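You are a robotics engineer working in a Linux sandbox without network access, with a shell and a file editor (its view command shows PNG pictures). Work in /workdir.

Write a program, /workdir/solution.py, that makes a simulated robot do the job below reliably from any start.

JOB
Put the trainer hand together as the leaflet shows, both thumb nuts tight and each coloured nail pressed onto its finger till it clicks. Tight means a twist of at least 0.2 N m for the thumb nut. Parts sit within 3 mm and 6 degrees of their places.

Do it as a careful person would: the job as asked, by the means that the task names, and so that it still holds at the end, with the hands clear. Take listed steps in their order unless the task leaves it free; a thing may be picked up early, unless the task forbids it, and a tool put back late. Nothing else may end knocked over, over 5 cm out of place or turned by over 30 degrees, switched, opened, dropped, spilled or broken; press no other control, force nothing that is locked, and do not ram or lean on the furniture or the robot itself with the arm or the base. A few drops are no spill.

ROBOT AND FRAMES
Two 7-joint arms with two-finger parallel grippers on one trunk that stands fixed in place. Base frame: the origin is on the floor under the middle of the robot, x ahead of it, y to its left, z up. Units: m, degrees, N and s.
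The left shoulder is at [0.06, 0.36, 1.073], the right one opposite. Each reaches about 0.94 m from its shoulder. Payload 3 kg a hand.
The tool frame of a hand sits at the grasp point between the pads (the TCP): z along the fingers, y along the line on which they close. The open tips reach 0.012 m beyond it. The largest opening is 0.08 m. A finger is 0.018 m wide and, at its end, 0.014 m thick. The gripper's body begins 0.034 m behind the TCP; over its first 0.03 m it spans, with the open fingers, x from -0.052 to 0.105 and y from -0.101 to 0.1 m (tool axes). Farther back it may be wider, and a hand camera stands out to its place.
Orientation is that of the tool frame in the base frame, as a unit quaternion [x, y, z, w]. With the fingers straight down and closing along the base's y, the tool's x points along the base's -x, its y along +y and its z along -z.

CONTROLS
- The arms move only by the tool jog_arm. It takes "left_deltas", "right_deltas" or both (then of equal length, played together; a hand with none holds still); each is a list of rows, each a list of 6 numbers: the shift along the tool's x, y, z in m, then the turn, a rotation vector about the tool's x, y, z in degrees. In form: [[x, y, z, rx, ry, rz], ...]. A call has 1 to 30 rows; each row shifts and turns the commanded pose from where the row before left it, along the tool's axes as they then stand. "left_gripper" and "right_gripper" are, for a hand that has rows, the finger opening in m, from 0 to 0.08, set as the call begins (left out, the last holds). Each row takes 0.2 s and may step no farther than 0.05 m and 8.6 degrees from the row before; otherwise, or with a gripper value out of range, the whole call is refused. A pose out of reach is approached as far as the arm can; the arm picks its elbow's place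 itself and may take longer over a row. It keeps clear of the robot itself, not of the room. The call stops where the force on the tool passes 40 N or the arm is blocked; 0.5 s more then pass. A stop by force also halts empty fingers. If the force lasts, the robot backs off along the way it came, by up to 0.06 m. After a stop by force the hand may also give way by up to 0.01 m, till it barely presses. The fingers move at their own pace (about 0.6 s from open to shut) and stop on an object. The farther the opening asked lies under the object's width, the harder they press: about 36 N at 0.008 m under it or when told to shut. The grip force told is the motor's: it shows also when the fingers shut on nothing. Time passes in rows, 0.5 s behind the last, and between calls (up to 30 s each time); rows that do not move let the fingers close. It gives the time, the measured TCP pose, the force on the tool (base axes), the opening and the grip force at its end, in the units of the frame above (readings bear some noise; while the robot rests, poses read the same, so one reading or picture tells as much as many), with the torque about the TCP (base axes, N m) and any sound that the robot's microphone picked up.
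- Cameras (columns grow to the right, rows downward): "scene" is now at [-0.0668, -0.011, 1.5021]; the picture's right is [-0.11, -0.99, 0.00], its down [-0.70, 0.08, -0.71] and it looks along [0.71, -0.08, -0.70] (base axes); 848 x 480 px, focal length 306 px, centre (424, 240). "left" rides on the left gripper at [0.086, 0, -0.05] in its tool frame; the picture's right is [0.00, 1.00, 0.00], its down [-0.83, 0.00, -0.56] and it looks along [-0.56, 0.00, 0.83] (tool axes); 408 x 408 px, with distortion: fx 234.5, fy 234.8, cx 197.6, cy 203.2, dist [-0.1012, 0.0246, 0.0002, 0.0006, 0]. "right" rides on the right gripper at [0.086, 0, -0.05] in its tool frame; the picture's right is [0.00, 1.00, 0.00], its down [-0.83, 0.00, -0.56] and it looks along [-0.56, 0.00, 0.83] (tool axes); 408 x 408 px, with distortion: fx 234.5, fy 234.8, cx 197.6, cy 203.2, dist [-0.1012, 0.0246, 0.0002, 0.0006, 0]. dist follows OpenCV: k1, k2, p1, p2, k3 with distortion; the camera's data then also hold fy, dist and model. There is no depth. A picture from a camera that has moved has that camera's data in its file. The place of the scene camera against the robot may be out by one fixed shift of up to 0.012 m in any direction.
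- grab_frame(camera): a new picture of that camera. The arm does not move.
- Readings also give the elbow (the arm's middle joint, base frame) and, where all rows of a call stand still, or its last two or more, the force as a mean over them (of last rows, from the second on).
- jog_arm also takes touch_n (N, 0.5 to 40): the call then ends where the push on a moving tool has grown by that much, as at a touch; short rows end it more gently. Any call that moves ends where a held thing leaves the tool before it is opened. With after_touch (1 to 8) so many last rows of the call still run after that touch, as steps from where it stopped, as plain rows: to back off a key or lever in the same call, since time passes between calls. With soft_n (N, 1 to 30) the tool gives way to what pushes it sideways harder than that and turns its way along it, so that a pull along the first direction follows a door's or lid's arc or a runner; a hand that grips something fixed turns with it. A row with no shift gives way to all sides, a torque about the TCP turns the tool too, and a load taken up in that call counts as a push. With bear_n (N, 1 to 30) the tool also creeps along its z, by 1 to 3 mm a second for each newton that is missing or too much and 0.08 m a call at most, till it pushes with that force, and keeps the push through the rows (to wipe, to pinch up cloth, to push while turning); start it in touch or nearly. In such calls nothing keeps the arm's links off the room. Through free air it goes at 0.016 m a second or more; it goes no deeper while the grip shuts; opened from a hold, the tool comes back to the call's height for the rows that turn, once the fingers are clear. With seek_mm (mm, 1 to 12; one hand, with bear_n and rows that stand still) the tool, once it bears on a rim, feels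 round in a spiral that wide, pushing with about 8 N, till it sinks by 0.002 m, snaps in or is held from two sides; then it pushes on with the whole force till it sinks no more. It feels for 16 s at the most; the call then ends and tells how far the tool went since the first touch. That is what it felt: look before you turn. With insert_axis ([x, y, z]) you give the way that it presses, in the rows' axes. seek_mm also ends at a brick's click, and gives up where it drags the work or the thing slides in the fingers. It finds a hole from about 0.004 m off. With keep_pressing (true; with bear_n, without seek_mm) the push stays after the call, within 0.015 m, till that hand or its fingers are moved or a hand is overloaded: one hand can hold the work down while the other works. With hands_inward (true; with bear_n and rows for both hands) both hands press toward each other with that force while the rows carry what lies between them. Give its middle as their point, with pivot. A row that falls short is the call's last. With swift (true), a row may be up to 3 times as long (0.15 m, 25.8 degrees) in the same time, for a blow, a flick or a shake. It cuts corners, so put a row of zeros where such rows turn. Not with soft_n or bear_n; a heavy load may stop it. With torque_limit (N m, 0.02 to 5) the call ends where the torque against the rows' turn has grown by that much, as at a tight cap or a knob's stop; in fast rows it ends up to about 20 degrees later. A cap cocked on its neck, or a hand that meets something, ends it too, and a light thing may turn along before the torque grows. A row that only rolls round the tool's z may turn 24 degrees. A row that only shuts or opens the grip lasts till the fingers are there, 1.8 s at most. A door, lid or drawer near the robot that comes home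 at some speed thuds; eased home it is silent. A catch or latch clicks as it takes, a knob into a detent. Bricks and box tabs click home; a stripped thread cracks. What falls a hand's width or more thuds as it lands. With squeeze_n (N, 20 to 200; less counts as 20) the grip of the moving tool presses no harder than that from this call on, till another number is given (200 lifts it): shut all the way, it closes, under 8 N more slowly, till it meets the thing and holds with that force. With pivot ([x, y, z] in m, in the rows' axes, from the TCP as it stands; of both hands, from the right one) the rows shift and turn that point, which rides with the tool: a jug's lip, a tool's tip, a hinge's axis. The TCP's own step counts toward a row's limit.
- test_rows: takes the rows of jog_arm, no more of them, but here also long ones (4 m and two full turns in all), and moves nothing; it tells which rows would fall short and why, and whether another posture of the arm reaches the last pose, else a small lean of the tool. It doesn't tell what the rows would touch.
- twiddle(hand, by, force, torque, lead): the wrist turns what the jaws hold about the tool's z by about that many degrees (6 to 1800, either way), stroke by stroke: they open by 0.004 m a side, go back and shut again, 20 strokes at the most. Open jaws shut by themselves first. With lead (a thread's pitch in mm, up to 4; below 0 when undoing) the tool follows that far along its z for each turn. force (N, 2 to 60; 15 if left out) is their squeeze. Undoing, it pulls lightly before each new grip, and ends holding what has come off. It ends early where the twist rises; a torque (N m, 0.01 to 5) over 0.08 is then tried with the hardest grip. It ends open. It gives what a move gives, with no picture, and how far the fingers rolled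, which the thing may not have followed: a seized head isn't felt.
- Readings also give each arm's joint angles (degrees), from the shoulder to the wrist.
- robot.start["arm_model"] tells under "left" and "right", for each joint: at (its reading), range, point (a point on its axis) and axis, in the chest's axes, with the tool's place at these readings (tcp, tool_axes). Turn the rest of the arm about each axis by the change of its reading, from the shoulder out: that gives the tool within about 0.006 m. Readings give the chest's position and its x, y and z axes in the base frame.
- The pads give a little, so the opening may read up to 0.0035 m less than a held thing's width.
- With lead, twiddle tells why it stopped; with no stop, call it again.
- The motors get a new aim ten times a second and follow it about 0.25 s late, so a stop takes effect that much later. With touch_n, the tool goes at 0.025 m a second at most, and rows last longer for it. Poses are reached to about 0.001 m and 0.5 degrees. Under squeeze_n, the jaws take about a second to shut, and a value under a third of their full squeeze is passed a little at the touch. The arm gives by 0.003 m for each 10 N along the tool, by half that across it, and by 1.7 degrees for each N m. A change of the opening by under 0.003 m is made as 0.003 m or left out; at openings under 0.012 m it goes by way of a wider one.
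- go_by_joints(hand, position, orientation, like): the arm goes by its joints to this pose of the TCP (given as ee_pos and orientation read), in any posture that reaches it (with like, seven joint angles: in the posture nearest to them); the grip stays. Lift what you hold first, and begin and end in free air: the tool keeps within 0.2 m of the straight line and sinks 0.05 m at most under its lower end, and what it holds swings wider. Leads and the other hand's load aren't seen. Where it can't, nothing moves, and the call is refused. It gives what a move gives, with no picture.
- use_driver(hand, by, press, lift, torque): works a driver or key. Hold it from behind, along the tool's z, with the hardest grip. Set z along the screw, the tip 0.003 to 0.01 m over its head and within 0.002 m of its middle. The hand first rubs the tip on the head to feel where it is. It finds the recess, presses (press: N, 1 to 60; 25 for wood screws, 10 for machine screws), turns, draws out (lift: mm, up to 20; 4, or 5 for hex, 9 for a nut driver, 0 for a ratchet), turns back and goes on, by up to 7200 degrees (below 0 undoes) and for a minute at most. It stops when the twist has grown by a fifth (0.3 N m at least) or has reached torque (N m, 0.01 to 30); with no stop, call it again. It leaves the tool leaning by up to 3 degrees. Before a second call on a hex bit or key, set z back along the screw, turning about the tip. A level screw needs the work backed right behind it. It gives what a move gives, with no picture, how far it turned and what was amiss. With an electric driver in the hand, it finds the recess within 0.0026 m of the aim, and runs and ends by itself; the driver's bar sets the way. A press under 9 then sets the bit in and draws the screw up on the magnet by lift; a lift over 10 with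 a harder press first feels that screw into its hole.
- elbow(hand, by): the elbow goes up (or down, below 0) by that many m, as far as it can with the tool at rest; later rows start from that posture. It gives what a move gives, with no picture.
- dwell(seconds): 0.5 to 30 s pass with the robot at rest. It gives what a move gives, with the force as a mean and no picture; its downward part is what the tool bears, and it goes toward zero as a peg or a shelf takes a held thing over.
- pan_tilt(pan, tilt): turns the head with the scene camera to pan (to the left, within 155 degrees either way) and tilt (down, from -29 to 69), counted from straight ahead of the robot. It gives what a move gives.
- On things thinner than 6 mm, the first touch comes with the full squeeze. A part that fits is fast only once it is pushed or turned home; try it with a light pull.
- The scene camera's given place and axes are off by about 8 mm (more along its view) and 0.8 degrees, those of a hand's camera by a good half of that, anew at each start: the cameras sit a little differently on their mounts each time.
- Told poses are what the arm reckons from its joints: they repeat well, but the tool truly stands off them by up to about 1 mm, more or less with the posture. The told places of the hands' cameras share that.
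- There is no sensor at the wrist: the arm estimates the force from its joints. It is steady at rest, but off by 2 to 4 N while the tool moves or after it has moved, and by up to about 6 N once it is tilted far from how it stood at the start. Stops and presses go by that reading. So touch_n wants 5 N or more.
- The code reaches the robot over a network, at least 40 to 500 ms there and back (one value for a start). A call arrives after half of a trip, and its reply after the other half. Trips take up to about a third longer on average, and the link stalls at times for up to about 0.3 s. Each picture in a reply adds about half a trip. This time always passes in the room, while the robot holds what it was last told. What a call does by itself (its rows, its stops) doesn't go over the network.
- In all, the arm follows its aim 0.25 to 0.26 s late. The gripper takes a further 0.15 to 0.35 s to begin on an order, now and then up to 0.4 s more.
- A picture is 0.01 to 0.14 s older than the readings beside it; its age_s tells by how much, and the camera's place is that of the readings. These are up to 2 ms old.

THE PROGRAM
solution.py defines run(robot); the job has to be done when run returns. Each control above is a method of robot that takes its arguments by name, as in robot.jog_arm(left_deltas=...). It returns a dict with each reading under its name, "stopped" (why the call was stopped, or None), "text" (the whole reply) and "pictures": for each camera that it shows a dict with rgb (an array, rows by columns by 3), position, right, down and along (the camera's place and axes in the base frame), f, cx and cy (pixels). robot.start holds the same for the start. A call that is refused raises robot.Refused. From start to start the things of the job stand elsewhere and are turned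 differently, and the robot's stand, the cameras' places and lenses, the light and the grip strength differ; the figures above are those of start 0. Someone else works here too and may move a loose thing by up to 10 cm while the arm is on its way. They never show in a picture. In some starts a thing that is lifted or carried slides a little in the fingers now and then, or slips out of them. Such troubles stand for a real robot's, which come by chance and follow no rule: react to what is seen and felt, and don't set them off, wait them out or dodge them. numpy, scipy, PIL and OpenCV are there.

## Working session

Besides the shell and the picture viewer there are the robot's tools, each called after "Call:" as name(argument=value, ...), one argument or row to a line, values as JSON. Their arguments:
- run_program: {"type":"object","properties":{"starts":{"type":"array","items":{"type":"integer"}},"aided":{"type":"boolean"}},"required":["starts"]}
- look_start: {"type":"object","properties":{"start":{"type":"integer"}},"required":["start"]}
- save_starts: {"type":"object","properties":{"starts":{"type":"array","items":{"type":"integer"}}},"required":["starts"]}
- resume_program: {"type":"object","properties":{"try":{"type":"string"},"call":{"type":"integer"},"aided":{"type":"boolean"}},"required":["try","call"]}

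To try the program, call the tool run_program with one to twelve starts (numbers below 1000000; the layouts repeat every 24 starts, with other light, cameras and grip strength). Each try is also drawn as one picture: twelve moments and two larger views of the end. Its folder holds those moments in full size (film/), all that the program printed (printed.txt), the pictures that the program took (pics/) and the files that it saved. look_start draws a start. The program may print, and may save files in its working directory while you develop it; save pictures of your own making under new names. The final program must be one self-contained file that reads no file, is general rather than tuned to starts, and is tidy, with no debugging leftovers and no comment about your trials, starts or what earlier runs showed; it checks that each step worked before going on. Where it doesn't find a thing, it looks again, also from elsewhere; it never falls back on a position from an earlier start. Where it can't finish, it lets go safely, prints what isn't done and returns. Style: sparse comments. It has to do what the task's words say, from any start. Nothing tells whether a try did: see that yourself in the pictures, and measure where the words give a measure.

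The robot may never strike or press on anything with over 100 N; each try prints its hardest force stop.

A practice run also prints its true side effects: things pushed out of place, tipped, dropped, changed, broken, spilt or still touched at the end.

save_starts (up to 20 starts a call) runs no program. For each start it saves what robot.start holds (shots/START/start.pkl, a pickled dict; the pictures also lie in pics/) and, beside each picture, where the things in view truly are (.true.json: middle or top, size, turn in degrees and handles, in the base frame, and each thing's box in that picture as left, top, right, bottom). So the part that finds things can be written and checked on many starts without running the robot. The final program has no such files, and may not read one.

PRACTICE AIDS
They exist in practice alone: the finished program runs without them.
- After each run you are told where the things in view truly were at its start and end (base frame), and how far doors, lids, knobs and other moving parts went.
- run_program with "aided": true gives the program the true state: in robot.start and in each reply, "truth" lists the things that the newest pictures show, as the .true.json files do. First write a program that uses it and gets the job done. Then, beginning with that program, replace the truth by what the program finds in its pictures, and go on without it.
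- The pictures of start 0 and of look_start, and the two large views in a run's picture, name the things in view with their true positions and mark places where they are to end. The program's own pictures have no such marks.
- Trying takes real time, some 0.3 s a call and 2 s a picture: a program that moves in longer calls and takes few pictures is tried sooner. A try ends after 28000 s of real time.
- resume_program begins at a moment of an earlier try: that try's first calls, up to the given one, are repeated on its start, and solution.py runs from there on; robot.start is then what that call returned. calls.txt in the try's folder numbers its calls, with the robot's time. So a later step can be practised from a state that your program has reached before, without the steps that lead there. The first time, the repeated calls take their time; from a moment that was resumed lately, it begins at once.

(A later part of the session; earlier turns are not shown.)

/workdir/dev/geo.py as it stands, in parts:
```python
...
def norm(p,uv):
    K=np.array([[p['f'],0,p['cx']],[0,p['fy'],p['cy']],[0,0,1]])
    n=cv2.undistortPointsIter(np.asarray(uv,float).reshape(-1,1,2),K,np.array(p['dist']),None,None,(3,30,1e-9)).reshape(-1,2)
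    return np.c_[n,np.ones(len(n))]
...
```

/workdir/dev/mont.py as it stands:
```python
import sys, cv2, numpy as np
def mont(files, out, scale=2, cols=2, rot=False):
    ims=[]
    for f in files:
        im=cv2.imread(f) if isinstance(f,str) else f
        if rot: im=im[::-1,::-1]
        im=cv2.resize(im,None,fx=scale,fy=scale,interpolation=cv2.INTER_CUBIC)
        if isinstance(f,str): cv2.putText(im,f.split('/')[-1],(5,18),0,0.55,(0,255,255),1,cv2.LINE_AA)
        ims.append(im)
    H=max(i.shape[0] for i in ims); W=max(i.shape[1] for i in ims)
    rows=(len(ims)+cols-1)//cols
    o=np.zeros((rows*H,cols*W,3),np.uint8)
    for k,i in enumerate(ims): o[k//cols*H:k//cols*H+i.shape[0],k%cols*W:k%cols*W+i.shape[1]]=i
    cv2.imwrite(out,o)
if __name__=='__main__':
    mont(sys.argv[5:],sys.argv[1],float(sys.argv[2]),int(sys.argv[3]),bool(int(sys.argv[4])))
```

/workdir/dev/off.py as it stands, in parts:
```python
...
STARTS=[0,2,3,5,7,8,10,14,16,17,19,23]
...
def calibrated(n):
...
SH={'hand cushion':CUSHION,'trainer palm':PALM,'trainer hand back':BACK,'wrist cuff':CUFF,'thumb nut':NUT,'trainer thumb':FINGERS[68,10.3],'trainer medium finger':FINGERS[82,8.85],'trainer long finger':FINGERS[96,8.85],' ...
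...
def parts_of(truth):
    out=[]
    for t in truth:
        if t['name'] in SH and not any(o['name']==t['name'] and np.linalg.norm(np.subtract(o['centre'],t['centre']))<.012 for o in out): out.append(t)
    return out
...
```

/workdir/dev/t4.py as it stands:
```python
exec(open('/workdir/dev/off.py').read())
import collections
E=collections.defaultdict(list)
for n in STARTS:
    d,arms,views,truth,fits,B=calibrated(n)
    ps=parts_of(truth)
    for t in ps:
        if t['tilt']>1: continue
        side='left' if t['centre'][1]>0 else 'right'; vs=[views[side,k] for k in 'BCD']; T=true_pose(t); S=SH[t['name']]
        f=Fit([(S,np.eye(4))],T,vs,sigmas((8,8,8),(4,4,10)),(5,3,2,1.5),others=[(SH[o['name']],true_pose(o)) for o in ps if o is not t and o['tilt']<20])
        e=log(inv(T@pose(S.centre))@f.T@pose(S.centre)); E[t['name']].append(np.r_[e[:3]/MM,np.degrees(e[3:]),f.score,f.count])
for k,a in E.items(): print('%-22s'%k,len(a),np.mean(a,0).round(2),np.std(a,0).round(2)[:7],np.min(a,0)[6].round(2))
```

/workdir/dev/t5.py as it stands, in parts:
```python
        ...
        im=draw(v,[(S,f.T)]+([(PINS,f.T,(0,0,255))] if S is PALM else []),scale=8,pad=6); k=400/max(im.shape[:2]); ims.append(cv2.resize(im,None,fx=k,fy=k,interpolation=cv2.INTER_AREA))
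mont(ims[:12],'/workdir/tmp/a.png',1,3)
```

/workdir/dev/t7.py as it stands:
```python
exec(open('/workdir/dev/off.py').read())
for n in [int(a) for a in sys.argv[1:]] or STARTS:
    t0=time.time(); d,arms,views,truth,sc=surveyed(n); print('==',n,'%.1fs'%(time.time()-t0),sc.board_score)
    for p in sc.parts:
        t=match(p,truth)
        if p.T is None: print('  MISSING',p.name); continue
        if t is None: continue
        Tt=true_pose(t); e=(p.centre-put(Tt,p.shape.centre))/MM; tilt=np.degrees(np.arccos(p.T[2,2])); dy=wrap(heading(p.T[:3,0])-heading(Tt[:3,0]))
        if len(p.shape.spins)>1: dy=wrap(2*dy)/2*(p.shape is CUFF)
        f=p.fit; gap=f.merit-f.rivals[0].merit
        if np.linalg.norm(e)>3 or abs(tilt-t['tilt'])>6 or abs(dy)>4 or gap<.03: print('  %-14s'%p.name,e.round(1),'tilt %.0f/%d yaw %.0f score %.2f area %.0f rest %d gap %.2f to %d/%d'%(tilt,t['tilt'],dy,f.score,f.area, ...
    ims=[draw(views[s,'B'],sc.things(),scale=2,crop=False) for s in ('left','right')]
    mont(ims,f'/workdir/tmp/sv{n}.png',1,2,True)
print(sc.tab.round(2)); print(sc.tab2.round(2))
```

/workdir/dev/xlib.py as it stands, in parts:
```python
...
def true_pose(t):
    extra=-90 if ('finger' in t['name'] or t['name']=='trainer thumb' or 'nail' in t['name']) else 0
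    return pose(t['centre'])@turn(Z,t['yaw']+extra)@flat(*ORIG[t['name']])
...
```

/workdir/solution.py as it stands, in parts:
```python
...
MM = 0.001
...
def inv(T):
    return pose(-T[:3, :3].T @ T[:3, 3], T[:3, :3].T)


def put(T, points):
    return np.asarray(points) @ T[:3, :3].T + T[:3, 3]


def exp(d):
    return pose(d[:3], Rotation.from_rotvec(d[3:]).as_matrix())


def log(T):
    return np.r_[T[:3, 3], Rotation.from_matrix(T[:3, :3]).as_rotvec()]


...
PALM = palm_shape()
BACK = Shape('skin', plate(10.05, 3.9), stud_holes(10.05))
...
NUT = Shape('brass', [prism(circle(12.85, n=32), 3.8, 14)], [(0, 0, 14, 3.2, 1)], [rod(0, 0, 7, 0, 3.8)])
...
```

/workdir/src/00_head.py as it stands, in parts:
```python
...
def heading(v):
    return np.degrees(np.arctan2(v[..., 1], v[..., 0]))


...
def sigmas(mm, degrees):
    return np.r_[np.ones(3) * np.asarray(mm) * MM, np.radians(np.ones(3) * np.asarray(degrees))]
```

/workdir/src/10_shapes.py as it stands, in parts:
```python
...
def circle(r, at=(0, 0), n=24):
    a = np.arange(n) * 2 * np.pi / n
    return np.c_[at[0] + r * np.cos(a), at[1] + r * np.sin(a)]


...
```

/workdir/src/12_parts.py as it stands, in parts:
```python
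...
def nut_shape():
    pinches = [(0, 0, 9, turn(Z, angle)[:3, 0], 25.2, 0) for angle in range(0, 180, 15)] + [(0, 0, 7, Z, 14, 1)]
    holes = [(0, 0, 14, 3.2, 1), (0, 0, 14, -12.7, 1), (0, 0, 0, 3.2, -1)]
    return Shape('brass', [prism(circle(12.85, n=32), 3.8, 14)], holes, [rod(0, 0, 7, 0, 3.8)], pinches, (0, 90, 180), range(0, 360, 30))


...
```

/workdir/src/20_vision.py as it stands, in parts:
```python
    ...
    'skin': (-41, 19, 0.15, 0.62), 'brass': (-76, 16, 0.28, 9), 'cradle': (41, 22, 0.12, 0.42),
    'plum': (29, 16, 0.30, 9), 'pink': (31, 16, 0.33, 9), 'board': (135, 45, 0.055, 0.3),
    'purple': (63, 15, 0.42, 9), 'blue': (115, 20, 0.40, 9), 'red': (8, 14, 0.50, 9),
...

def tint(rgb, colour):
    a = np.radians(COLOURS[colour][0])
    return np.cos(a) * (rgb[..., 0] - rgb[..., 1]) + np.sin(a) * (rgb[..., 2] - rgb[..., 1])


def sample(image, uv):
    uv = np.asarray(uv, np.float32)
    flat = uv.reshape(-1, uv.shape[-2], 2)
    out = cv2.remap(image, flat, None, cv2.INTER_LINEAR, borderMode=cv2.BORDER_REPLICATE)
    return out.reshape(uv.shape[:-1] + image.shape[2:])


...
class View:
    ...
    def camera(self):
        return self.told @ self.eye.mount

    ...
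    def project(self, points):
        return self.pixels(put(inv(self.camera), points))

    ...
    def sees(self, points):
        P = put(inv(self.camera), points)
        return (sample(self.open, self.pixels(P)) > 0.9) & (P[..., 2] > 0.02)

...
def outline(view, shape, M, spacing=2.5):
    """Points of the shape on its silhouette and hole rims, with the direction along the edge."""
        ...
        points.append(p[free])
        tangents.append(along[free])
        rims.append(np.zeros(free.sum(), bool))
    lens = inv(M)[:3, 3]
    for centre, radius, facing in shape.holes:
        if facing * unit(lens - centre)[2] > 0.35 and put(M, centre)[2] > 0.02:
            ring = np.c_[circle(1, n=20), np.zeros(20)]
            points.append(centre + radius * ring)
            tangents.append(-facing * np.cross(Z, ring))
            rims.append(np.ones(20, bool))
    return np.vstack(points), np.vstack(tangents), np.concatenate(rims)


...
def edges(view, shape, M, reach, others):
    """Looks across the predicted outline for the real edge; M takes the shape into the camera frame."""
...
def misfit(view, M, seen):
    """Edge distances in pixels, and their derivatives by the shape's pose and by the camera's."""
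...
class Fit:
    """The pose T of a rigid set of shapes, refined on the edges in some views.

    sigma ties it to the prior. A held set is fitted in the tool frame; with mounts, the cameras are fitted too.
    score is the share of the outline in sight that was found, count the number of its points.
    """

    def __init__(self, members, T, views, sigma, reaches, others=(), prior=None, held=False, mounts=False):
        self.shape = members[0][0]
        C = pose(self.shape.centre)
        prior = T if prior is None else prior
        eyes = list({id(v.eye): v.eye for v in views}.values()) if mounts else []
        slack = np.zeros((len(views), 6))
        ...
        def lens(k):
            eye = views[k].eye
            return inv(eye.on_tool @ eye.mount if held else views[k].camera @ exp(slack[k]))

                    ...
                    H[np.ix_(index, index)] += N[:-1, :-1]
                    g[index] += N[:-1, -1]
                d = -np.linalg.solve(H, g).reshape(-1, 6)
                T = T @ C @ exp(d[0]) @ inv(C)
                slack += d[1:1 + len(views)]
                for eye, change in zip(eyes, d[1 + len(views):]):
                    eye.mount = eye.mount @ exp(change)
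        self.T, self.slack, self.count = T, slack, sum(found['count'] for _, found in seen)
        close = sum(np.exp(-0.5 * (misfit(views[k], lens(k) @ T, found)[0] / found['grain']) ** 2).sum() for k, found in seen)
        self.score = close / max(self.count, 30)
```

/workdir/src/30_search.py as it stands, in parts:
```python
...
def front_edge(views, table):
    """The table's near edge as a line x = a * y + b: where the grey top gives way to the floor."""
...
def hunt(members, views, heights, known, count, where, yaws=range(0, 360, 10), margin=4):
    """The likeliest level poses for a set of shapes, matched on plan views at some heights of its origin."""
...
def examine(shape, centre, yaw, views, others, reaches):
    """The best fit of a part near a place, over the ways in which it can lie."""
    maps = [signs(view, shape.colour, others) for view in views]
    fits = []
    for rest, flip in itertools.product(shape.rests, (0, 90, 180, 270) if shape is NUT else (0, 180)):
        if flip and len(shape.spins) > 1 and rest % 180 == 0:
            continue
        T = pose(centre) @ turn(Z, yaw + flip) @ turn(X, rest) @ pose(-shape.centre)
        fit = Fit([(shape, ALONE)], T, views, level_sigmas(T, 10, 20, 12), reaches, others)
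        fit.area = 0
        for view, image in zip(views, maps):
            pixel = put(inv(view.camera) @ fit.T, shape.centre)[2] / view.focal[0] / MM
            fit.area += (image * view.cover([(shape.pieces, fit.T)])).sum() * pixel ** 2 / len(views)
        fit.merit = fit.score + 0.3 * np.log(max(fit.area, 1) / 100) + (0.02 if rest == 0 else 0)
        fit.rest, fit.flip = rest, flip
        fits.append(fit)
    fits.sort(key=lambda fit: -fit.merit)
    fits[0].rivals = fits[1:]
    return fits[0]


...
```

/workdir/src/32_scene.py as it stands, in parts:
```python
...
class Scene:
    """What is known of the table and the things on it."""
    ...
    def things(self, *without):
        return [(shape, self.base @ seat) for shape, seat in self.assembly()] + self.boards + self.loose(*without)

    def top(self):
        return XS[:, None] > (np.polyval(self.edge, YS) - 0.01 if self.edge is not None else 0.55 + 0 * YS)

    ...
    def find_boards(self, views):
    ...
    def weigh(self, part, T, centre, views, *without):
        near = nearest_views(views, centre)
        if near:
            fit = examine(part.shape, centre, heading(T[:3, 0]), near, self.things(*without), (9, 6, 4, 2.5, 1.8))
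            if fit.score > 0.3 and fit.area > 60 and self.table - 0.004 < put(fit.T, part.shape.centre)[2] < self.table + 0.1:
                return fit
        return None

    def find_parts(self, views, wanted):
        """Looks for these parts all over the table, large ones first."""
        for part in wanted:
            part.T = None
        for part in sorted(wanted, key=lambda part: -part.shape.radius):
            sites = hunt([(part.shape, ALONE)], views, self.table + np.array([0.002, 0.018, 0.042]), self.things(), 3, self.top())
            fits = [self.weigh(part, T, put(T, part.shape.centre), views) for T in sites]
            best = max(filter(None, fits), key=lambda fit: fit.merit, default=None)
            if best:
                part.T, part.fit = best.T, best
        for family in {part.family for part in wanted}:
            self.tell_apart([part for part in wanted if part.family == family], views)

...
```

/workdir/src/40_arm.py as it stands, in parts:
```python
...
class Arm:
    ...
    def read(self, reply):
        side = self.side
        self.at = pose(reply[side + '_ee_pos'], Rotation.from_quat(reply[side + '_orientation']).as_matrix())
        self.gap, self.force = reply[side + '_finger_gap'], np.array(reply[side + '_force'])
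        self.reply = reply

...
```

```bash
cd /workdir; cat > dev/t8.py <<'EOF'
exec(open('/workdir/dev/off.py').read())
import collections
E=collections.defaultdict(list)
for n in STARTS[:6]:
    d,arms,views,truth,fits,B=calibrated(n)
    ps=parts_of(truth)
    for t in ps:
        if t['tilt']>1 or 'nail' in t['name']: continue
        side='left' if t['centre'][1]>0 else 'right'; vs=[views[side,k] for k in 'BCD']; T=true_pose(t); S=SH[t['name']]
        f=Fit([(S,np.eye(4))],T,vs,sigmas((8,8,1),(.5,.5,10)),(5,3,2,1.5),others=[(SH[o['name']],true_pose(o)) for o in ps if o is not t and o['tilt']<20])
        for k,v in enumerate(vs):
            M=inv(v.camera@exp(f.slack[k]))@f.T; e=edges(v,S,M,1.8,[])
            if not e: continue
            r=misfit(v,M,e)[0]; mm=put(M,S.centre)[2]/v.focal[0]/MM
            E[t['name'],'sil'].append((np.mean(r[~e['rim']])*mm,np.std(r[~e['rim']]),(~e['rim']).sum()/(~outline(v,S,M)[2]).sum()))
            for h,(c,rad,fc) in enumerate(S.holes):
                if fc<0: continue
                m=e['rim']&(np.abs(np.linalg.norm(e['points']-c,axis=1)-abs(rad))<1e-5)
                E[t['name'],h].append((np.mean(r[m])*mm if m.any() else np.nan,np.std(r[m]) if m.any() else np.nan,m.sum()/20))
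for k,a in E.items(): print(k,len(a),np.nanmean(a,0).round(2))
EOF
python3 dev/t8.py 2>/dev/null
```

```text
('hand cushion', 'sil') 18 [0.4  0.33 0.93]
('hand cushion', 0) 18 [3.13 0.14 0.02]
('hand cushion', 2) 18 [3.23 0.1  0.03]
('trainer palm', 'sil') 18 [-0.32  0.48  0.97]
('trainer palm', 0) 18 [nan nan  0.]
('trainer palm', 2) 18 [nan nan  0.]
('trainer hand back', 'sil') 18 [-0.36  0.26  0.98]
('trainer hand back', 0) 18 [nan nan  0.]
('trainer hand back', 2) 18 [nan nan  0.]
('trainer thumb', 'sil') 15 [0.15 0.41 0.99]
('trainer thumb', 0) 15 [-1.85  0.55  0.22]
('trainer thumb', 2) 15 [1.11 0.   0.01]
('trainer long finger', 'sil') 18 [0.05 0.44 0.99]
('trainer long finger', 0) 18 [-0.93  0.52  0.3 ]
('trainer long finger', 2) 18 [0.92 0.66 0.09]
('trainer medium finger', 'sil') 24 [0.21 0.41 0.99]
('trainer medium finger', 0) 24 [-1.2   0.53  0.22]
('trainer medium finger', 2) 24 [-0.98  0.34  0.14]
('trainer short finger', 'sil') 18 [-0.01  0.36  1.  ]
('trainer short finger', 0) 18 [-3.05  0.06  0.04]
('trainer short finger', 2) 18 [2.74 0.03 0.02]
('thumb nut', 'sil') 36 [0.63 0.46 0.89]
('thumb nut', 0) 36 [nan nan  0.]
('thumb nut', 1) 36 [nan nan  0.]
('wrist cuff', 'sil') 9 [-0.07  0.37  0.99]
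('wrist cuff', 0) 9 [nan nan  0.]
```

```bash
cd /workdir; sed -i 's/tangents.append(-facing \* np.cross(Z, ring))/tangents.append(facing * np.cross(Z, ring))/' src/20_vision.py; python3 dev/t8.py 2>/dev/null; python3 dev/t4.py
```

```text
('hand cushion', 'sil') 18 [0.35 0.38 0.92]
('hand cushion', 0) 18 [-0.15  0.16  1.  ]
('hand cushion', 2) 18 [-0.08  0.17  0.89]
('trainer palm', 'sil') 18 [-0.37  0.49  0.97]
('trainer palm', 0) 18 [-0.33  0.13  1.  ]
('trainer palm', 2) 18 [-0.24  0.13  1.  ]
('trainer hand back', 'sil') 18 [-0.37  0.26  0.98]
('trainer hand back', 0) 18 [-0.36  0.1   1.  ]
('trainer hand back', 2) 18 [-0.28  0.11  1.  ]
('trainer thumb', 'sil') 15 [0.13 0.38 0.99]
('trainer thumb', 0) 15 [-0.2   0.1   0.98]
('trainer thumb', 2) 15 [0.24 0.2  0.69]
('trainer long finger', 'sil') 18 [0.04 0.31 1.  ]
('trainer long finger', 0) 18 [-0.17  0.12  0.94]
('trainer long finger', 2) 18 [-0.05  0.18  0.82]
('trainer medium finger', 'sil') 24 [0.19 0.35 1.  ]
('trainer medium finger', 0) 24 [-0.08  0.13  0.95]
('trainer medium finger', 2) 24 [0.   0.2  0.72]
('trainer short finger', 'sil') 18 [-0.01  0.38  1.  ]
('trainer short finger', 0) 18 [-0.15  0.1   1.  ]
('trainer short finger', 2) 18 [-0.02  0.17  0.66]
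('thumb nut', 'sil') 36 [0.51 0.59 0.85]
('thumb nut', 0) 36 [-0.42  0.12  0.96]
('thumb nut', 1) 36 [-0.17  0.2   0.95]
('wrist cuff', 'sil') 9 [-0.1   0.38  0.99]
('wrist cuff', 0) 9 [-0.54  0.23  1.  ]
hand cushion           12 [  0.27   0.08  -0.51   0.14   0.52   0.14   0.93 366.92] [0.52 0.59 0.47 0.11 0.19 0.26 0.02] 0.89
trainer palm           12 [ -0.41   0.13  -0.77  -0.07   0.15   0.06   0.84 479.67] [0.53 0.54 0.44 0.11 0.19 0.3  0.04] 0.79
trainer hand back      12 [ -0.46   0.01   0.46  -0.06  -0.02   0.06   0.92 433.  ] [0.61 0.58 0.38 0.08 0.1  0.27 0.04] 0.81
trainer thumb          10 [  0.13   0.17  -0.25  -0.57   0.15  -0.09   0.83 333.1 ] [0.89 0.72 0.76 0.67 0.4  0.43 0.06] 0.72
trainer long finger    9 [  0.4    0.19  -0.88   0.29  -0.03  -0.03   0.88 413.11] [0.59 0.57 0.38 0.86 0.15 0.34 0.05] 0.77
trainer medium finger  16 [  0.45  -0.06  -1.22  -0.53  -0.01  -0.19   0.83 375.75] [0.75 0.69 0.75 2.19 0.42 0.38 0.06] 0.71
trainer short finger   8 [  0.1    0.14  -0.05   0.3    0.14  -0.11   0.87 327.75] [0.85 0.54 0.8  0.86 0.29 0.36 0.04] 0.82
thumb nut              21 [  0.18  -0.01  -1.    -0.2   -0.76  -0.17   0.83 202.76] [0.61 0.44 0.49 1.85 1.75 2.3  0.04] 0.75
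purple trainer nail    12 [ 0.09  0.03  0.91  0.21  0.6  -0.41  0.94 90.83] [0.76 0.75 0.63 0.37 0.45 0.48 0.02] 0.89
red trainer nail       12 [ 0.01  0.17  0.81 -0.45  0.21 -0.98  0.93 84.25] [0.97 0.71 0.72 0.4  0.24 0.48 0.02] 0.88
teal trainer nail      12 [ 0.24 -0.15  0.92  0.96  1.13 -0.56  0.95 85.67] [0.71 0.79 0.82 0.58 0.58 0.58 0.01] 0.93
yellow trainer nail    12 [ 0.1  -0.11  0.83  0.33  1.2  -0.48  0.96 91.  ] [0.77 0.7  0.7  0.25 0.43 0.46 0.02] 0.94
blue trainer nail      4 [ 0.48 -0.24  0.97 -0.34  0.22 -1.04  0.94 88.  ] [0.26 0.42 0.37 0.64 0.39 0.25 0.02] 0.92
wrist cuff             5 [  0.15  -0.1   -0.43   0.07   0.15  -0.24   0.88 340.4 ] [0.42 0.64 0.4  0.27 0.55 0.24 0.03] 0.83
```

```bash
cd /workdir; python3 - <<'EOF'
s=open('src/32_scene.py').read()
s=s.replace("""            sites = hunt([(part.shape, ALONE)], views, self.table + np.array([0.002, 0.018, 0.042]), self.things(), 3, self.top())
""","""            yaws = [0] if part.shape is NUT else range(0, 360 if part.shape in (PALM, BACK) else 180, 12)
            heights = self.table + np.array([0.002, 0.018, 0.042])
            sites = hunt([(part.shape, ALONE)], views, heights, self.things(), 3, self.top(), yaws)
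""")
s=s.replace("""            fit = examine(part.shape, centre, heading(T[:3, 0]), near, self.things(*without), (9, 6, 4, 2.5, 1.8))
""","""            fit = examine(part.shape, centre, heading(T[:3, 0]), near, self.around(centre, part.shape, *without), (9, 6, 4, 2.5, 1.8))
""")
s=s.replace("""    def top(self):""","""    def around(self, point, shape, *without):
        return [(s, T) for s, T in self.things(*without) if s.colour != 'board'
                and np.linalg.norm(put(T, s.centre) - point) < s.radius + shape.radius + 0.02]

    def top(self):""")
open('src/32_scene.py','w').write(s)
EOF
python3 dev/t7.py
```

```text
== 0 28.7s 0.5926655654870464
  cushion        [-0.9  0.3 -0.7] tilt 1/0 yaw -0 score 0.92 area 3803 rest 0 gap 0.02 to 180/-180
  little finger  [-0.2 -0.5  0.3] tilt 1/0 yaw -1 score 0.82 area 1130 rest 0 gap 0.01 to 180/0
  index finger   [-0.6 -0.5 -0.7] tilt 1/0 yaw -1 score 0.83 area 1446 rest 0 gap 0.02 to 180/0
  ring finger    [ 0.2 -0.1 -2.4] tilt 169/6 yaw 1 score 0.81 area 1329 rest 180 gap 0.01 to 0/0
== 2 28.4s 0.6447897874851859
  cushion        [-0.3  0.2 -0.5] tilt 0/0 yaw 0 score 0.96 area 4390 rest 0 gap 0.02 to 180/-180
  index finger   [-0.6  0.2 -1.1] tilt 2/0 yaw -0 score 0.88 area 1374 rest 0 gap 0.01 to 180/0
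  ring finger    [ 0.4 -0.4  0.4] tilt 96/90 yaw -89 score 0.83 area 1252 rest -90 gap 0.10 to 90/180
  rear nut       [-0.4 -0.1 -0.7] tilt 4/0 yaw -0 score 0.86 area 511 rest 0 gap 0.02 to 90/270
== 3 28.9s 0.6427695470976341
  cushion        [0.2 0.2 0.4] tilt 1/0 yaw 0 score 0.92 area 4810 rest 0 gap 0.02 to 180/-180
  thumb          [ 1.1  0.3 -2.1] tilt 176/0 yaw -0 score 0.85 area 1286 rest 180 gap 0.03 to 0/0
  little finger  [1.8 0.5 0. ] tilt 0/0 yaw 0 score 0.85 area 1136 rest 0 gap 0.01 to 180/0
  index finger   [ 1.4 -0.1 -1.1] tilt 89/90 yaw -88 score 0.89 area 1131 rest -90 gap 0.07 to 90/180
  rear nut       [ 1.  -0.6 -1.6] tilt 3/0 yaw -0 score 0.75 area 486 rest 0 gap 0.02 to 90/180
  red nail       [ 2.5 -0.4  0.3] tilt 5/0 yaw -6 score 0.95 area 290 rest 0 gap 0.15 to 0/180
== 5 28.0s 0.6013685116439308
  cushion        [ 0.1 -0.1 -1. ] tilt 1/0 yaw 0 score 0.94 area 4503 rest 0 gap 0.02 to 180/-180
  thumb          [ 0.8 -1.  -3.6] tilt 159/18 yaw 2 score 0.87 area 1310 rest 180 gap 0.07 to 0/0
  little finger  [-0.3 -0.  -4.3] tilt 177/0 yaw -0 score 0.88 area 1037 rest 180 gap 0.02 to 0/0
  index finger   [-0.3  0.2 -2. ] tilt 2/0 yaw -0 score 0.90 area 1382 rest 0 gap 0.02 to 180/0
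  ring finger    [ 1.1  0.3 -4.5] tilt 165/0 yaw 1 score 0.81 area 1254 rest 180 gap 0.02 to 0/0
== 7 28.7s 0.5335424926155327
  cushion        [-1.5  0.1 -0.1] tilt 1/0 yaw -1 score 0.90 area 4471 rest 0 gap 0.02 to 180/-180
== 8 28.0s 0.5948863968196595
  cushion        [-0.1 -1.1 -0.2] tilt 1/0 yaw -0 score 0.89 area 4408 rest 0 gap 0.02 to 180/-180
  thumb          [ 1.  -0.6 -2.6] tilt 174/0 yaw 1 score 0.87 area 1204 rest 180 gap 0.04 to 0/0
  little finger  [ 1.2 -0.2 -2.1] tilt 179/0 yaw -0 score 0.88 area 1031 rest 180 gap 0.00 to 0/0
  index finger   [ 1.2 -0.4 -0.9] tilt 2/0 yaw -0 score 0.85 area 1363 rest 0 gap 0.01 to 180/0
  teal nail      [ 0.9 -0.1  1. ] tilt 7/0 yaw -1 score 0.97 area 397 rest 0 gap 0.15 to 0/180
== 10 27.8s 0.509872188048813
  cushion        [ 0.6  0.1 -0.5] tilt 1/0 yaw 0 score 0.95 area 4769 rest 0 gap 0.02 to 180/-180
  thumb          [-0.4  0.4 -2.6] tilt 178/0 yaw -0 score 0.81 area 1299 rest 180 gap 0.01 to 0/0
  middle finger  [ 1.5  1.1 -2.8] tilt 156/16 yaw -1 score 0.89 area 1694 rest 180 gap 0.09 to 0/0
  index finger   [-0.5  0.2 -3.2] tilt 176/0 yaw -1 score 0.83 area 1410 rest 180 gap 0.00 to 0/0
  ring finger    [-1.1 -0.2 -2.5] tilt 175/0 yaw -1 score 0.82 area 1241 rest 180 gap 0.09 to 0/0
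== 14 27.9s 0.30772797707598104
  cushion        [-0.3 -0.6 -0. ] tilt 1/0 yaw -0 score 0.95 area 4618 rest 0 gap 0.02 to 180/-180
  thumb          [-0.3 -0.4 -4. ] tilt 165/0 yaw -2 score 0.84 area 1247 rest -90 gap 0.01 to 180/0
  little finger  [-1.5 -0.4 -3. ] tilt 172/7 yaw -0 score 0.82 area 1095 rest 180 gap 0.09 to 0/0
  middle finger  [-0.7 -0.1 -3.2] tilt 177/0 yaw -0 score 0.80 area 1724 rest 180 gap 0.00 to 0/0
  index finger   [-0.4 -0.5 -2.9] tilt 176/0 yaw -0 score 0.85 area 1418 rest 180 gap 0.04 to 0/0
  rear nut       [-0.6  0.  -5.2] tilt 153/46 yaw -0 score 0.70 area 346 rest 180 gap 0.08 to 0/0
  red nail       [ 2.  -4.7 -5. ] tilt 24/0 yaw -148 score 0.86 area 219 rest 0 gap 0.01 to 0/180
== 16 27.1s 0.5682302849160394
  cushion        [-0.2  0.3 -1.1] tilt 0/0 yaw 0 score 0.93 area 4596 rest 0 gap 0.02 to 180/-180
  thumb          [-0.4 -0.6 -2.8] tilt 178/0 yaw -0 score 0.81 area 1230 rest 180 gap 0.07 to 0/0
  little finger  [ 0.7  0.8 -3.6] tilt 172/8 yaw 0 score 0.84 area 1130 rest 180 gap 0.04 to 0/0
  middle finger  [-0.3  0.1 -1.2] tilt 2/0 yaw -0 score 0.80 area 1548 rest 0 gap 0.01 to 180/0
  index finger   [ 0.6  0.4 -0. ] tilt 179/179 yaw 180 score 0.92 area 1287 rest 180 gap 0.24 to 0/0
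  ring finger    [-0.2 -0.5 -3.8] tilt 175/0 yaw -1 score 0.83 area 1404 rest 180 gap 0.01 to 0/0
  rear nut       [-2.4  0.5 -1.8] tilt 35/37 yaw 0 score 0.78 area 444 rest 0 gap 0.08 to 180/0
== 17 28.5s 0.5752881640308961
  cushion        [ 0.7 -0.1  0.1] tilt 1/0 yaw 1 score 0.95 area 4631 rest 0 gap 0.02 to 180/-180
  thumb          [ 1.4 -0.4 -2.4] tilt 153/32 yaw 0 score 0.89 area 1260 rest 180 gap 0.01 to 90/0
  little finger  [ 0.4  0.1 -3.4] tilt 179/0 yaw -0 score 0.89 area 1105 rest 180 gap 0.01 to 0/0
  middle finger  [ 0.9 -0.  -2.1] tilt 173/7 yaw 0 score 0.89 area 1616 rest 180 gap 0.03 to 0/0
  ring finger    [ 0.8 -1.4 -2.6] tilt 173/7 yaw 0 score 0.89 area 987 rest 180 gap 0.30 to 0/180
== 19 27.6s 0.5345677694563877
  cushion        [ 0.4  0.5 -0.2] tilt 0/0 yaw 0 score 0.92 area 4473 rest 0 gap 0.02 to 180/-180
  little finger  [ 0.9  0.6 -4.2] tilt 172/7 yaw -0 score 0.75 area 983 rest 180 gap 0.05 to 0/0
  middle finger  [ 1.1 -1.4 -1.2] tilt 178/180 yaw -179 score 0.93 area 1513 rest 180 gap 0.14 to 0/0
  index finger   [ 0.6  1.4 -3.2] tilt 2/0 yaw 1 score 0.81 area 1410 rest 0 gap 0.00 to 180/0
  ring finger    [ 2.  -0.3 -3.8] tilt 173/8 yaw 0 score 0.84 area 1295 rest 180 gap 0.05 to 0/0
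== 23 29.8s 0.5392236921567123
  cushion        [ 0.  -0.7  0.1] tilt 1/0 yaw 0 score 0.94 area 4574 rest 0 gap 0.02 to 180/-180
  purple nail    [-0.5 -2.3  2.1] tilt 3/0 yaw -0 score 0.92 area 293 rest 0 gap 0.15 to 0/-180
  red nail       [ 0.9 -1.4  2.2] tilt 5/0 yaw -6 score 0.97 area 342 rest 0 gap 0.13 to 0/180
[[1.72 1.34 1.19 1.31 1.2 ]
 [1.47 1.67 1.26 1.46 1.25]
 [0.99 1.   1.78 1.27 1.36]
 [1.22 1.27 1.62 1.67 1.66]
 [1.22 1.27 1.62 1.67 1.66]]
[[2.16 1.96]
 [1.98 2.25]]
```

```bash
cd /workdir; python3 - <<'EOF'
s=open('src/20_vision.py').read()
s=s.replace("""        close = sum(np.exp(-0.5 * (misfit(views[k], lens(k) @ T, found)[0] / found['grain']) ** 2).sum() for k, found in seen)
        self.score = close / max(self.count, 30)
""","""        close = [np.exp(-0.5 * (misfit(views[k], lens(k) @ T, found)[0] / found['grain']) ** 2) for k, found in seen]
        self.score = sum(c.sum() for c in close) / max(self.count, 30)
        self.holes = sum(c[found['rim']].sum() for c, (_, found) in zip(close, seen)) / 20 / len(views)
""")
s=s.replace("score is the share of the outline in sight that was found, count the number of its points.","score is the share of the outline in sight that was found, count the number of its points, holes the rims found.")
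open('src/20_vision.py','w').write(s)
s=open('src/30_search.py').read()
s=s.replace("fit.merit = fit.score + 0.3 * np.log(max(fit.area, 1) / 100) + (0.02 if rest == 0 else 0)","fit.merit = fit.score + 0.2 * fit.holes + 0.3 * np.log(max(fit.area, 1) / 100) + (0.04 if rest == 0 else 0)")
open('src/30_search.py','w').write(s)
s=open('src/12_parts.py').read()
s=s.replace("holes = [(0, 0, 14, 3.2, 1), (0, 0, 14, -12.7, 1), (0, 0, 0, 3.2, -1)]","holes = [(0, 0, 13.5, 3, 1), (0, 0, 13.5, -12.7, 1), (0, 0, 0, 3, -1), (0, 0, 3.8, -12.7, -1)]").replace("circle(12.85, n=32), 3.8, 14)","circle(12.85, n=32), 3.8, 13.5)")
open('src/12_parts.py','w').write(s)
EOF
(python3 dev/t7.py 0 2 3 5 7 8 > tmp/o1.txt &  python3 dev/t7.py 10 14 16 17 19 23 > tmp/o2.txt; wait); cat tmp/o1.txt tmp/o2.txt | grep -v '^ *\[' 
```

```text
== 0 29.1s 0.5915334440630023
== 2 29.0s 0.6447897874851859
  ring finger    [ 0.4 -0.4  0.4] tilt 96/90 yaw -89 score 0.83 area 1252 rest -90 gap 0.15 to 90/180
== 3 30.8s 0.6427695470976341
  ring finger    [ 1.4 -0.1 -1.1] tilt 89/90 yaw -88 score 0.89 area 1131 rest -90 gap 0.07 to 90/180
  red nail       [ 2.5 -0.4  0.3] tilt 5/0 yaw -6 score 0.95 area 290 rest 0 gap 0.15 to 0/180
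== 5 27.7s 0.598845547995134
  thumb          [-0.2 -0.8 -1.1] tilt 20/18 yaw 2 score 0.79 area 1308 rest 0 gap 0.03 to 180/0
== 7 30.0s 0.5335424926155327
== 8 28.0s 0.5948863968196595
  teal nail      [ 0.9 -0.1  1. ] tilt 7/0 yaw -1 score 0.97 area 397 rest 0 gap 0.15 to 0/180
== 10 29.5s 0.509872188048813
  middle finger  [ 1.5  1.1 -2.8] tilt 156/16 yaw -1 score 0.89 area 1694 rest 180 gap 0.06 to 0/0
  ring finger    [-1.1 -0.2 -2.5] tilt 175/0 yaw -1 score 0.82 area 1241 rest 180 gap 0.03 to 0/0
== 14 30.6s 0.3097144888864932
  thumb          [-0.8 -0.4 -1.7] tilt 1/0 yaw -1 score 0.77 area 1239 rest 0 gap 0.03 to 180/0
  little finger  [-1.5 -0.4 -3. ] tilt 172/7 yaw -0 score 0.82 area 1095 rest 180 gap 0.07 to 0/0
  index finger   [-0.4 -0.4 -0.7] tilt 5/0 yaw -0 score 0.79 area 1408 rest 0 gap 0.02 to 180/0
  rear nut       [-0.3  0.2 -5. ] tilt 23/46 yaw -0 score 0.61 area 347 rest 0 gap 0.05 to 180/0
  red nail       [ 2.  -4.7 -5. ] tilt 24/0 yaw -148 score 0.86 area 219 rest 0 gap 0.01 to 0/180
== 16 30.2s 0.5682302849160394
  thumb          [-0.4 -0.6 -2.8] tilt 178/0 yaw -0 score 0.81 area 1230 rest 180 gap 0.05 to 0/0
  little finger  [ 0.7  0.8 -3.6] tilt 172/8 yaw 0 score 0.84 area 1130 rest 180 gap 0.02 to 0/0
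  ring finger    [ 0.6  0.4 -0. ] tilt 179/179 yaw 180 score 0.92 area 1287 rest 180 gap 0.23 to 0/0
== 17 28.6s 0.5750062309985906
  thumb          [ 1.4 -0.4 -2.4] tilt 153/32 yaw 0 score 0.89 area 1260 rest 180 gap 0.01 to 90/0
  ring finger    [ 0.8 -1.4 -2.6] tilt 173/7 yaw 0 score 0.89 area 987 rest 180 gap 0.30 to 0/180
== 19 28.4s 0.5345677694563877
  little finger  [ 0.9  0.6 -4.2] tilt 172/7 yaw -0 score 0.75 area 983 rest 180 gap 0.02 to 0/0
  middle finger  [ 1.1 -1.4 -1.2] tilt 178/180 yaw -179 score 0.93 area 1513 rest 180 gap 0.12 to 0/0
  index finger   [ 0.6  1.4 -3.2] tilt 2/0 yaw 1 score 0.81 area 1410 rest 0 gap 0.09 to 180/0
  ring finger    [ 2.  -0.3 -3.8] tilt 173/8 yaw 0 score 0.84 area 1295 rest 180 gap 0.03 to 0/0
== 23 30.3s 0.5392236921567123
  purple nail    [-0.5 -2.3  2.1] tilt 3/0 yaw -0 score 0.92 area 293 rest 0 gap 0.15 to 0/-180
  red nail       [ 0.9 -1.4  2.2] tilt 5/0 yaw -6 score 0.97 area 342 rest 0 gap 0.13 to 0/180
```

View /workdir/tmp/sv14.png

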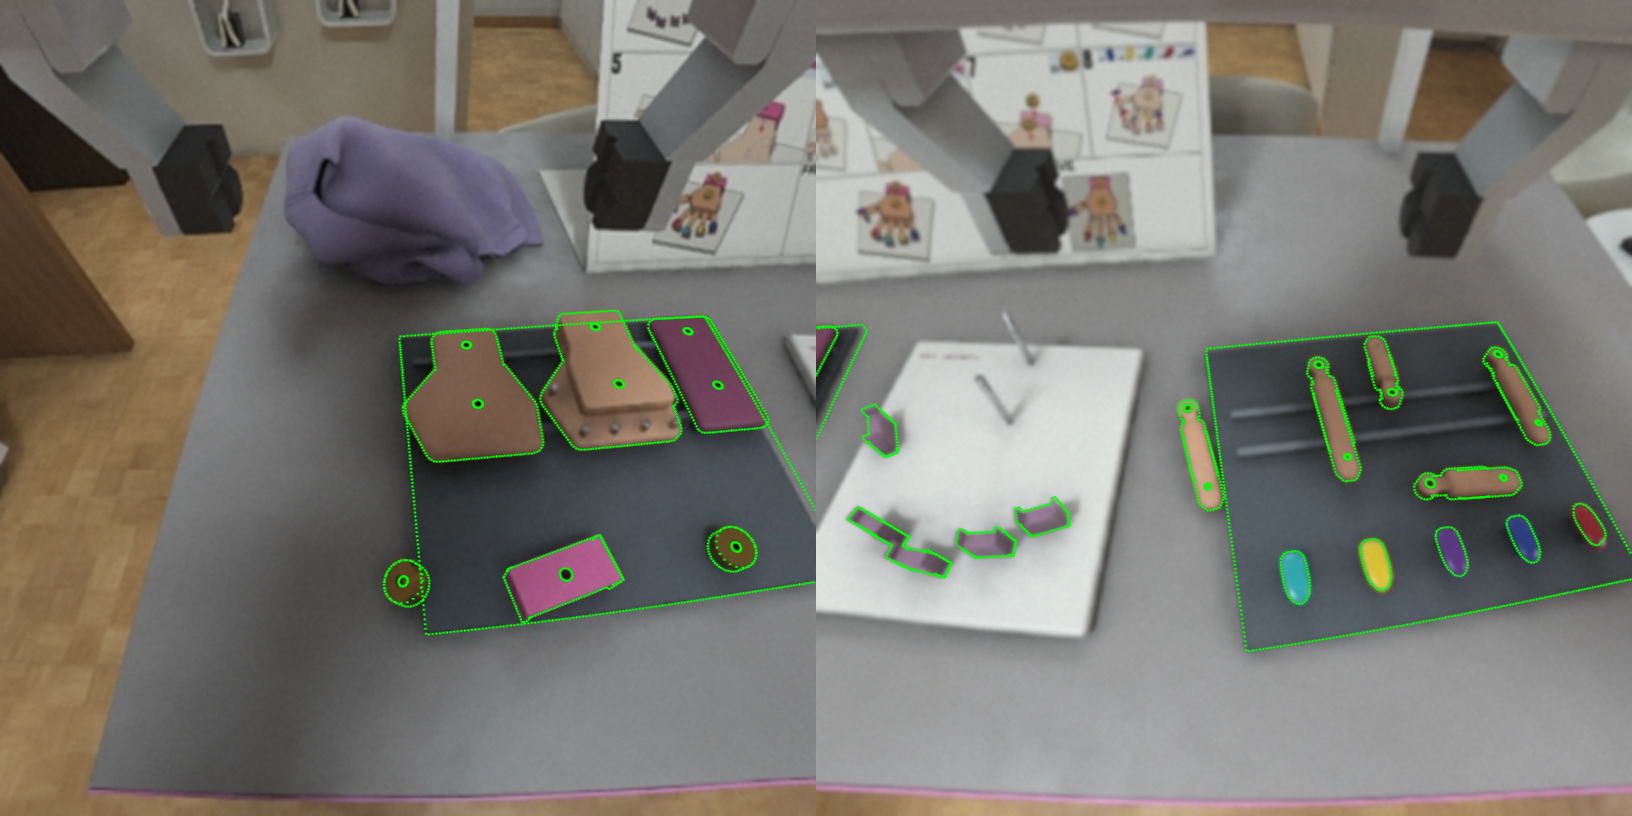

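```bash
cd /workdir; python3 - <<'EOF'
s=open('src/20_vision.py').read()
s=s.replace("""def tint(rgb, colour):
""","""def tint(rgb, colour):
    if colour == 'board':
        return -rgb.mean(-1) / 2
""").replace("'board': (135, 45, 0.055, 0.3)","'board': (135, 50, 0.045, 0.35)")
open('src/20_vision.py','w').write(s)
EOF
cat > dev/t9.py <<'EOF'
exec(open('/workdir/dev/off.py').read())
ims=[]
for n in STARTS:
    d,arms,views,truth,fits,B=calibrated(n)
    sc=Scene(); sc.base=fits['left'].T; vs=[v for (s,k),v in views.items() if k in 'ABCD']
    sc.edge=front_edge(vs,.74); sc.find_boards(vs); out=[]
    for (shape,T),side in zip(sc.boards,('left','right')):
        def top(z):
            xs=np.arange(-160,160.1,.5); ys=np.arange(-135,135.1,.5); g=np.stack(np.meshgrid(xs,ys,[z]),-1)[:,:,0]*MM; P=put(T,g)
            a=np.array([np.where(v.sees(P)[...,None],sample(v.rgb,v.project(P)),np.nan) for v in [views[side,k] for k in 'BCD']])
            return xs,ys,np.nan_to_num(np.nanmedian(a,0))
        xs,ys,im=top(8); L=im.mean(2)
        px=np.gradient(np.median(L[(ys>-100)&(ys<0)],0)); py=np.gradient(np.median(L[:,abs(xs)<120],1))
        out+=[xs[np.argmin(px*(xs<-110))],xs[np.argmax(px*(xs>110))],ys[np.argmin(py*(ys<-100))],ys[np.argmax(py*(ys>100))]]
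        xs,ys,im=top(15); 
        if n in (0,5,14,17,19,23): ims.append(np.clip(im*1.6,0,255).astype(np.uint8)[::-1,:,::-1].copy())
        if side=='right':
            pr=np.median(im.mean(2)[:,abs(xs)<110],1); out+=['rails',ys[np.argmax(pr*(abs(ys-14)<14))],ys[np.argmax(pr*(abs(ys-45)<14))]]
            out+=[(put(inv(T),np.array(t['centre']))/MM).round()[:2] for t in parts_of(truth) if 'purple' in t['name']]
        else: out+=[(put(inv(T),np.array(t['centre']))/MM).round()[:2] for t in parts_of(truth) if 'palm' in t['name']]
    print(n,'%.2f'%sc.board_score,*out)
mont(ims,'/workdir/tmp/a.png',.6,4)
EOF
python3 dev/t9.py 2>/dev/null
```

```text
0 0.73 -134.5 134.5 -115.0 112.5 [14. 47.] -134.5 135.0 -114.5 113.5 rails 11.5 43.0 [  1. -81.]
2 0.74 -133.5 134.5 -115.5 113.0 [14. 48.] -153.5 134.0 -115.0 113.5 rails 10.5 42.0 [  0. -81.]
3 0.78 -138.0 131.5 -115.5 114.5 [11. 46.] -133.5 134.0 -115.0 113.0 rails 11.0 43.0 [  1. -83.]
5 0.69 -133.0 134.5 -115.5 113.5 [14. 47.] -134.0 134.0 -115.5 112.5 rails 10.5 42.5 [  0. -80.]
7 0.69 -133.0 134.5 -114.5 113.5 [13. 48.] -135.0 133.0 -114.5 113.5 rails 10.0 42.0 [ -1. -80.]
8 0.65 -134.0 134.0 -116.0 114.5 [12. 47.] -134.5 137.0 -115.5 113.0 rails 12.0 42.0 [ -0. -82.]
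10 0.67 -132.5 135.5 -114.5 115.0 [15. 46.] -133.5 134.5 -115.0 113.5 rails 11.5 43.0 [  1. -81.]
14 0.63 -139.0 132.0 -114.5 115.5 [12. 47.] -133.5 133.5 -114.0 113.0 rails 12.0 44.0 [  2. -79.]
16 0.73 -133.0 134.5 -114.0 112.0 [15. 48.] -133.5 133.5 -115.5 113.0 rails 12.0 43.5 [  0. -81.]
17 0.63 -134.0 135.0 -116.0 115.0 [13. 47.] -133.0 135.5 -116.0 114.5 rails 5.0 43.5 [  1. -81.]
19 0.69 -133.0 135.0 -114.5 114.0 [15. 46.] -134.0 134.5 -115.0 112.5 rails 10.5 42.5 [ -0. -82.]
23 0.71 -134.0 133.5 -114.5 114.5 [13. 46.] -134.0 135.0 -115.0 113.0 rails 11.0 43.0 [ -2. -80.]
```

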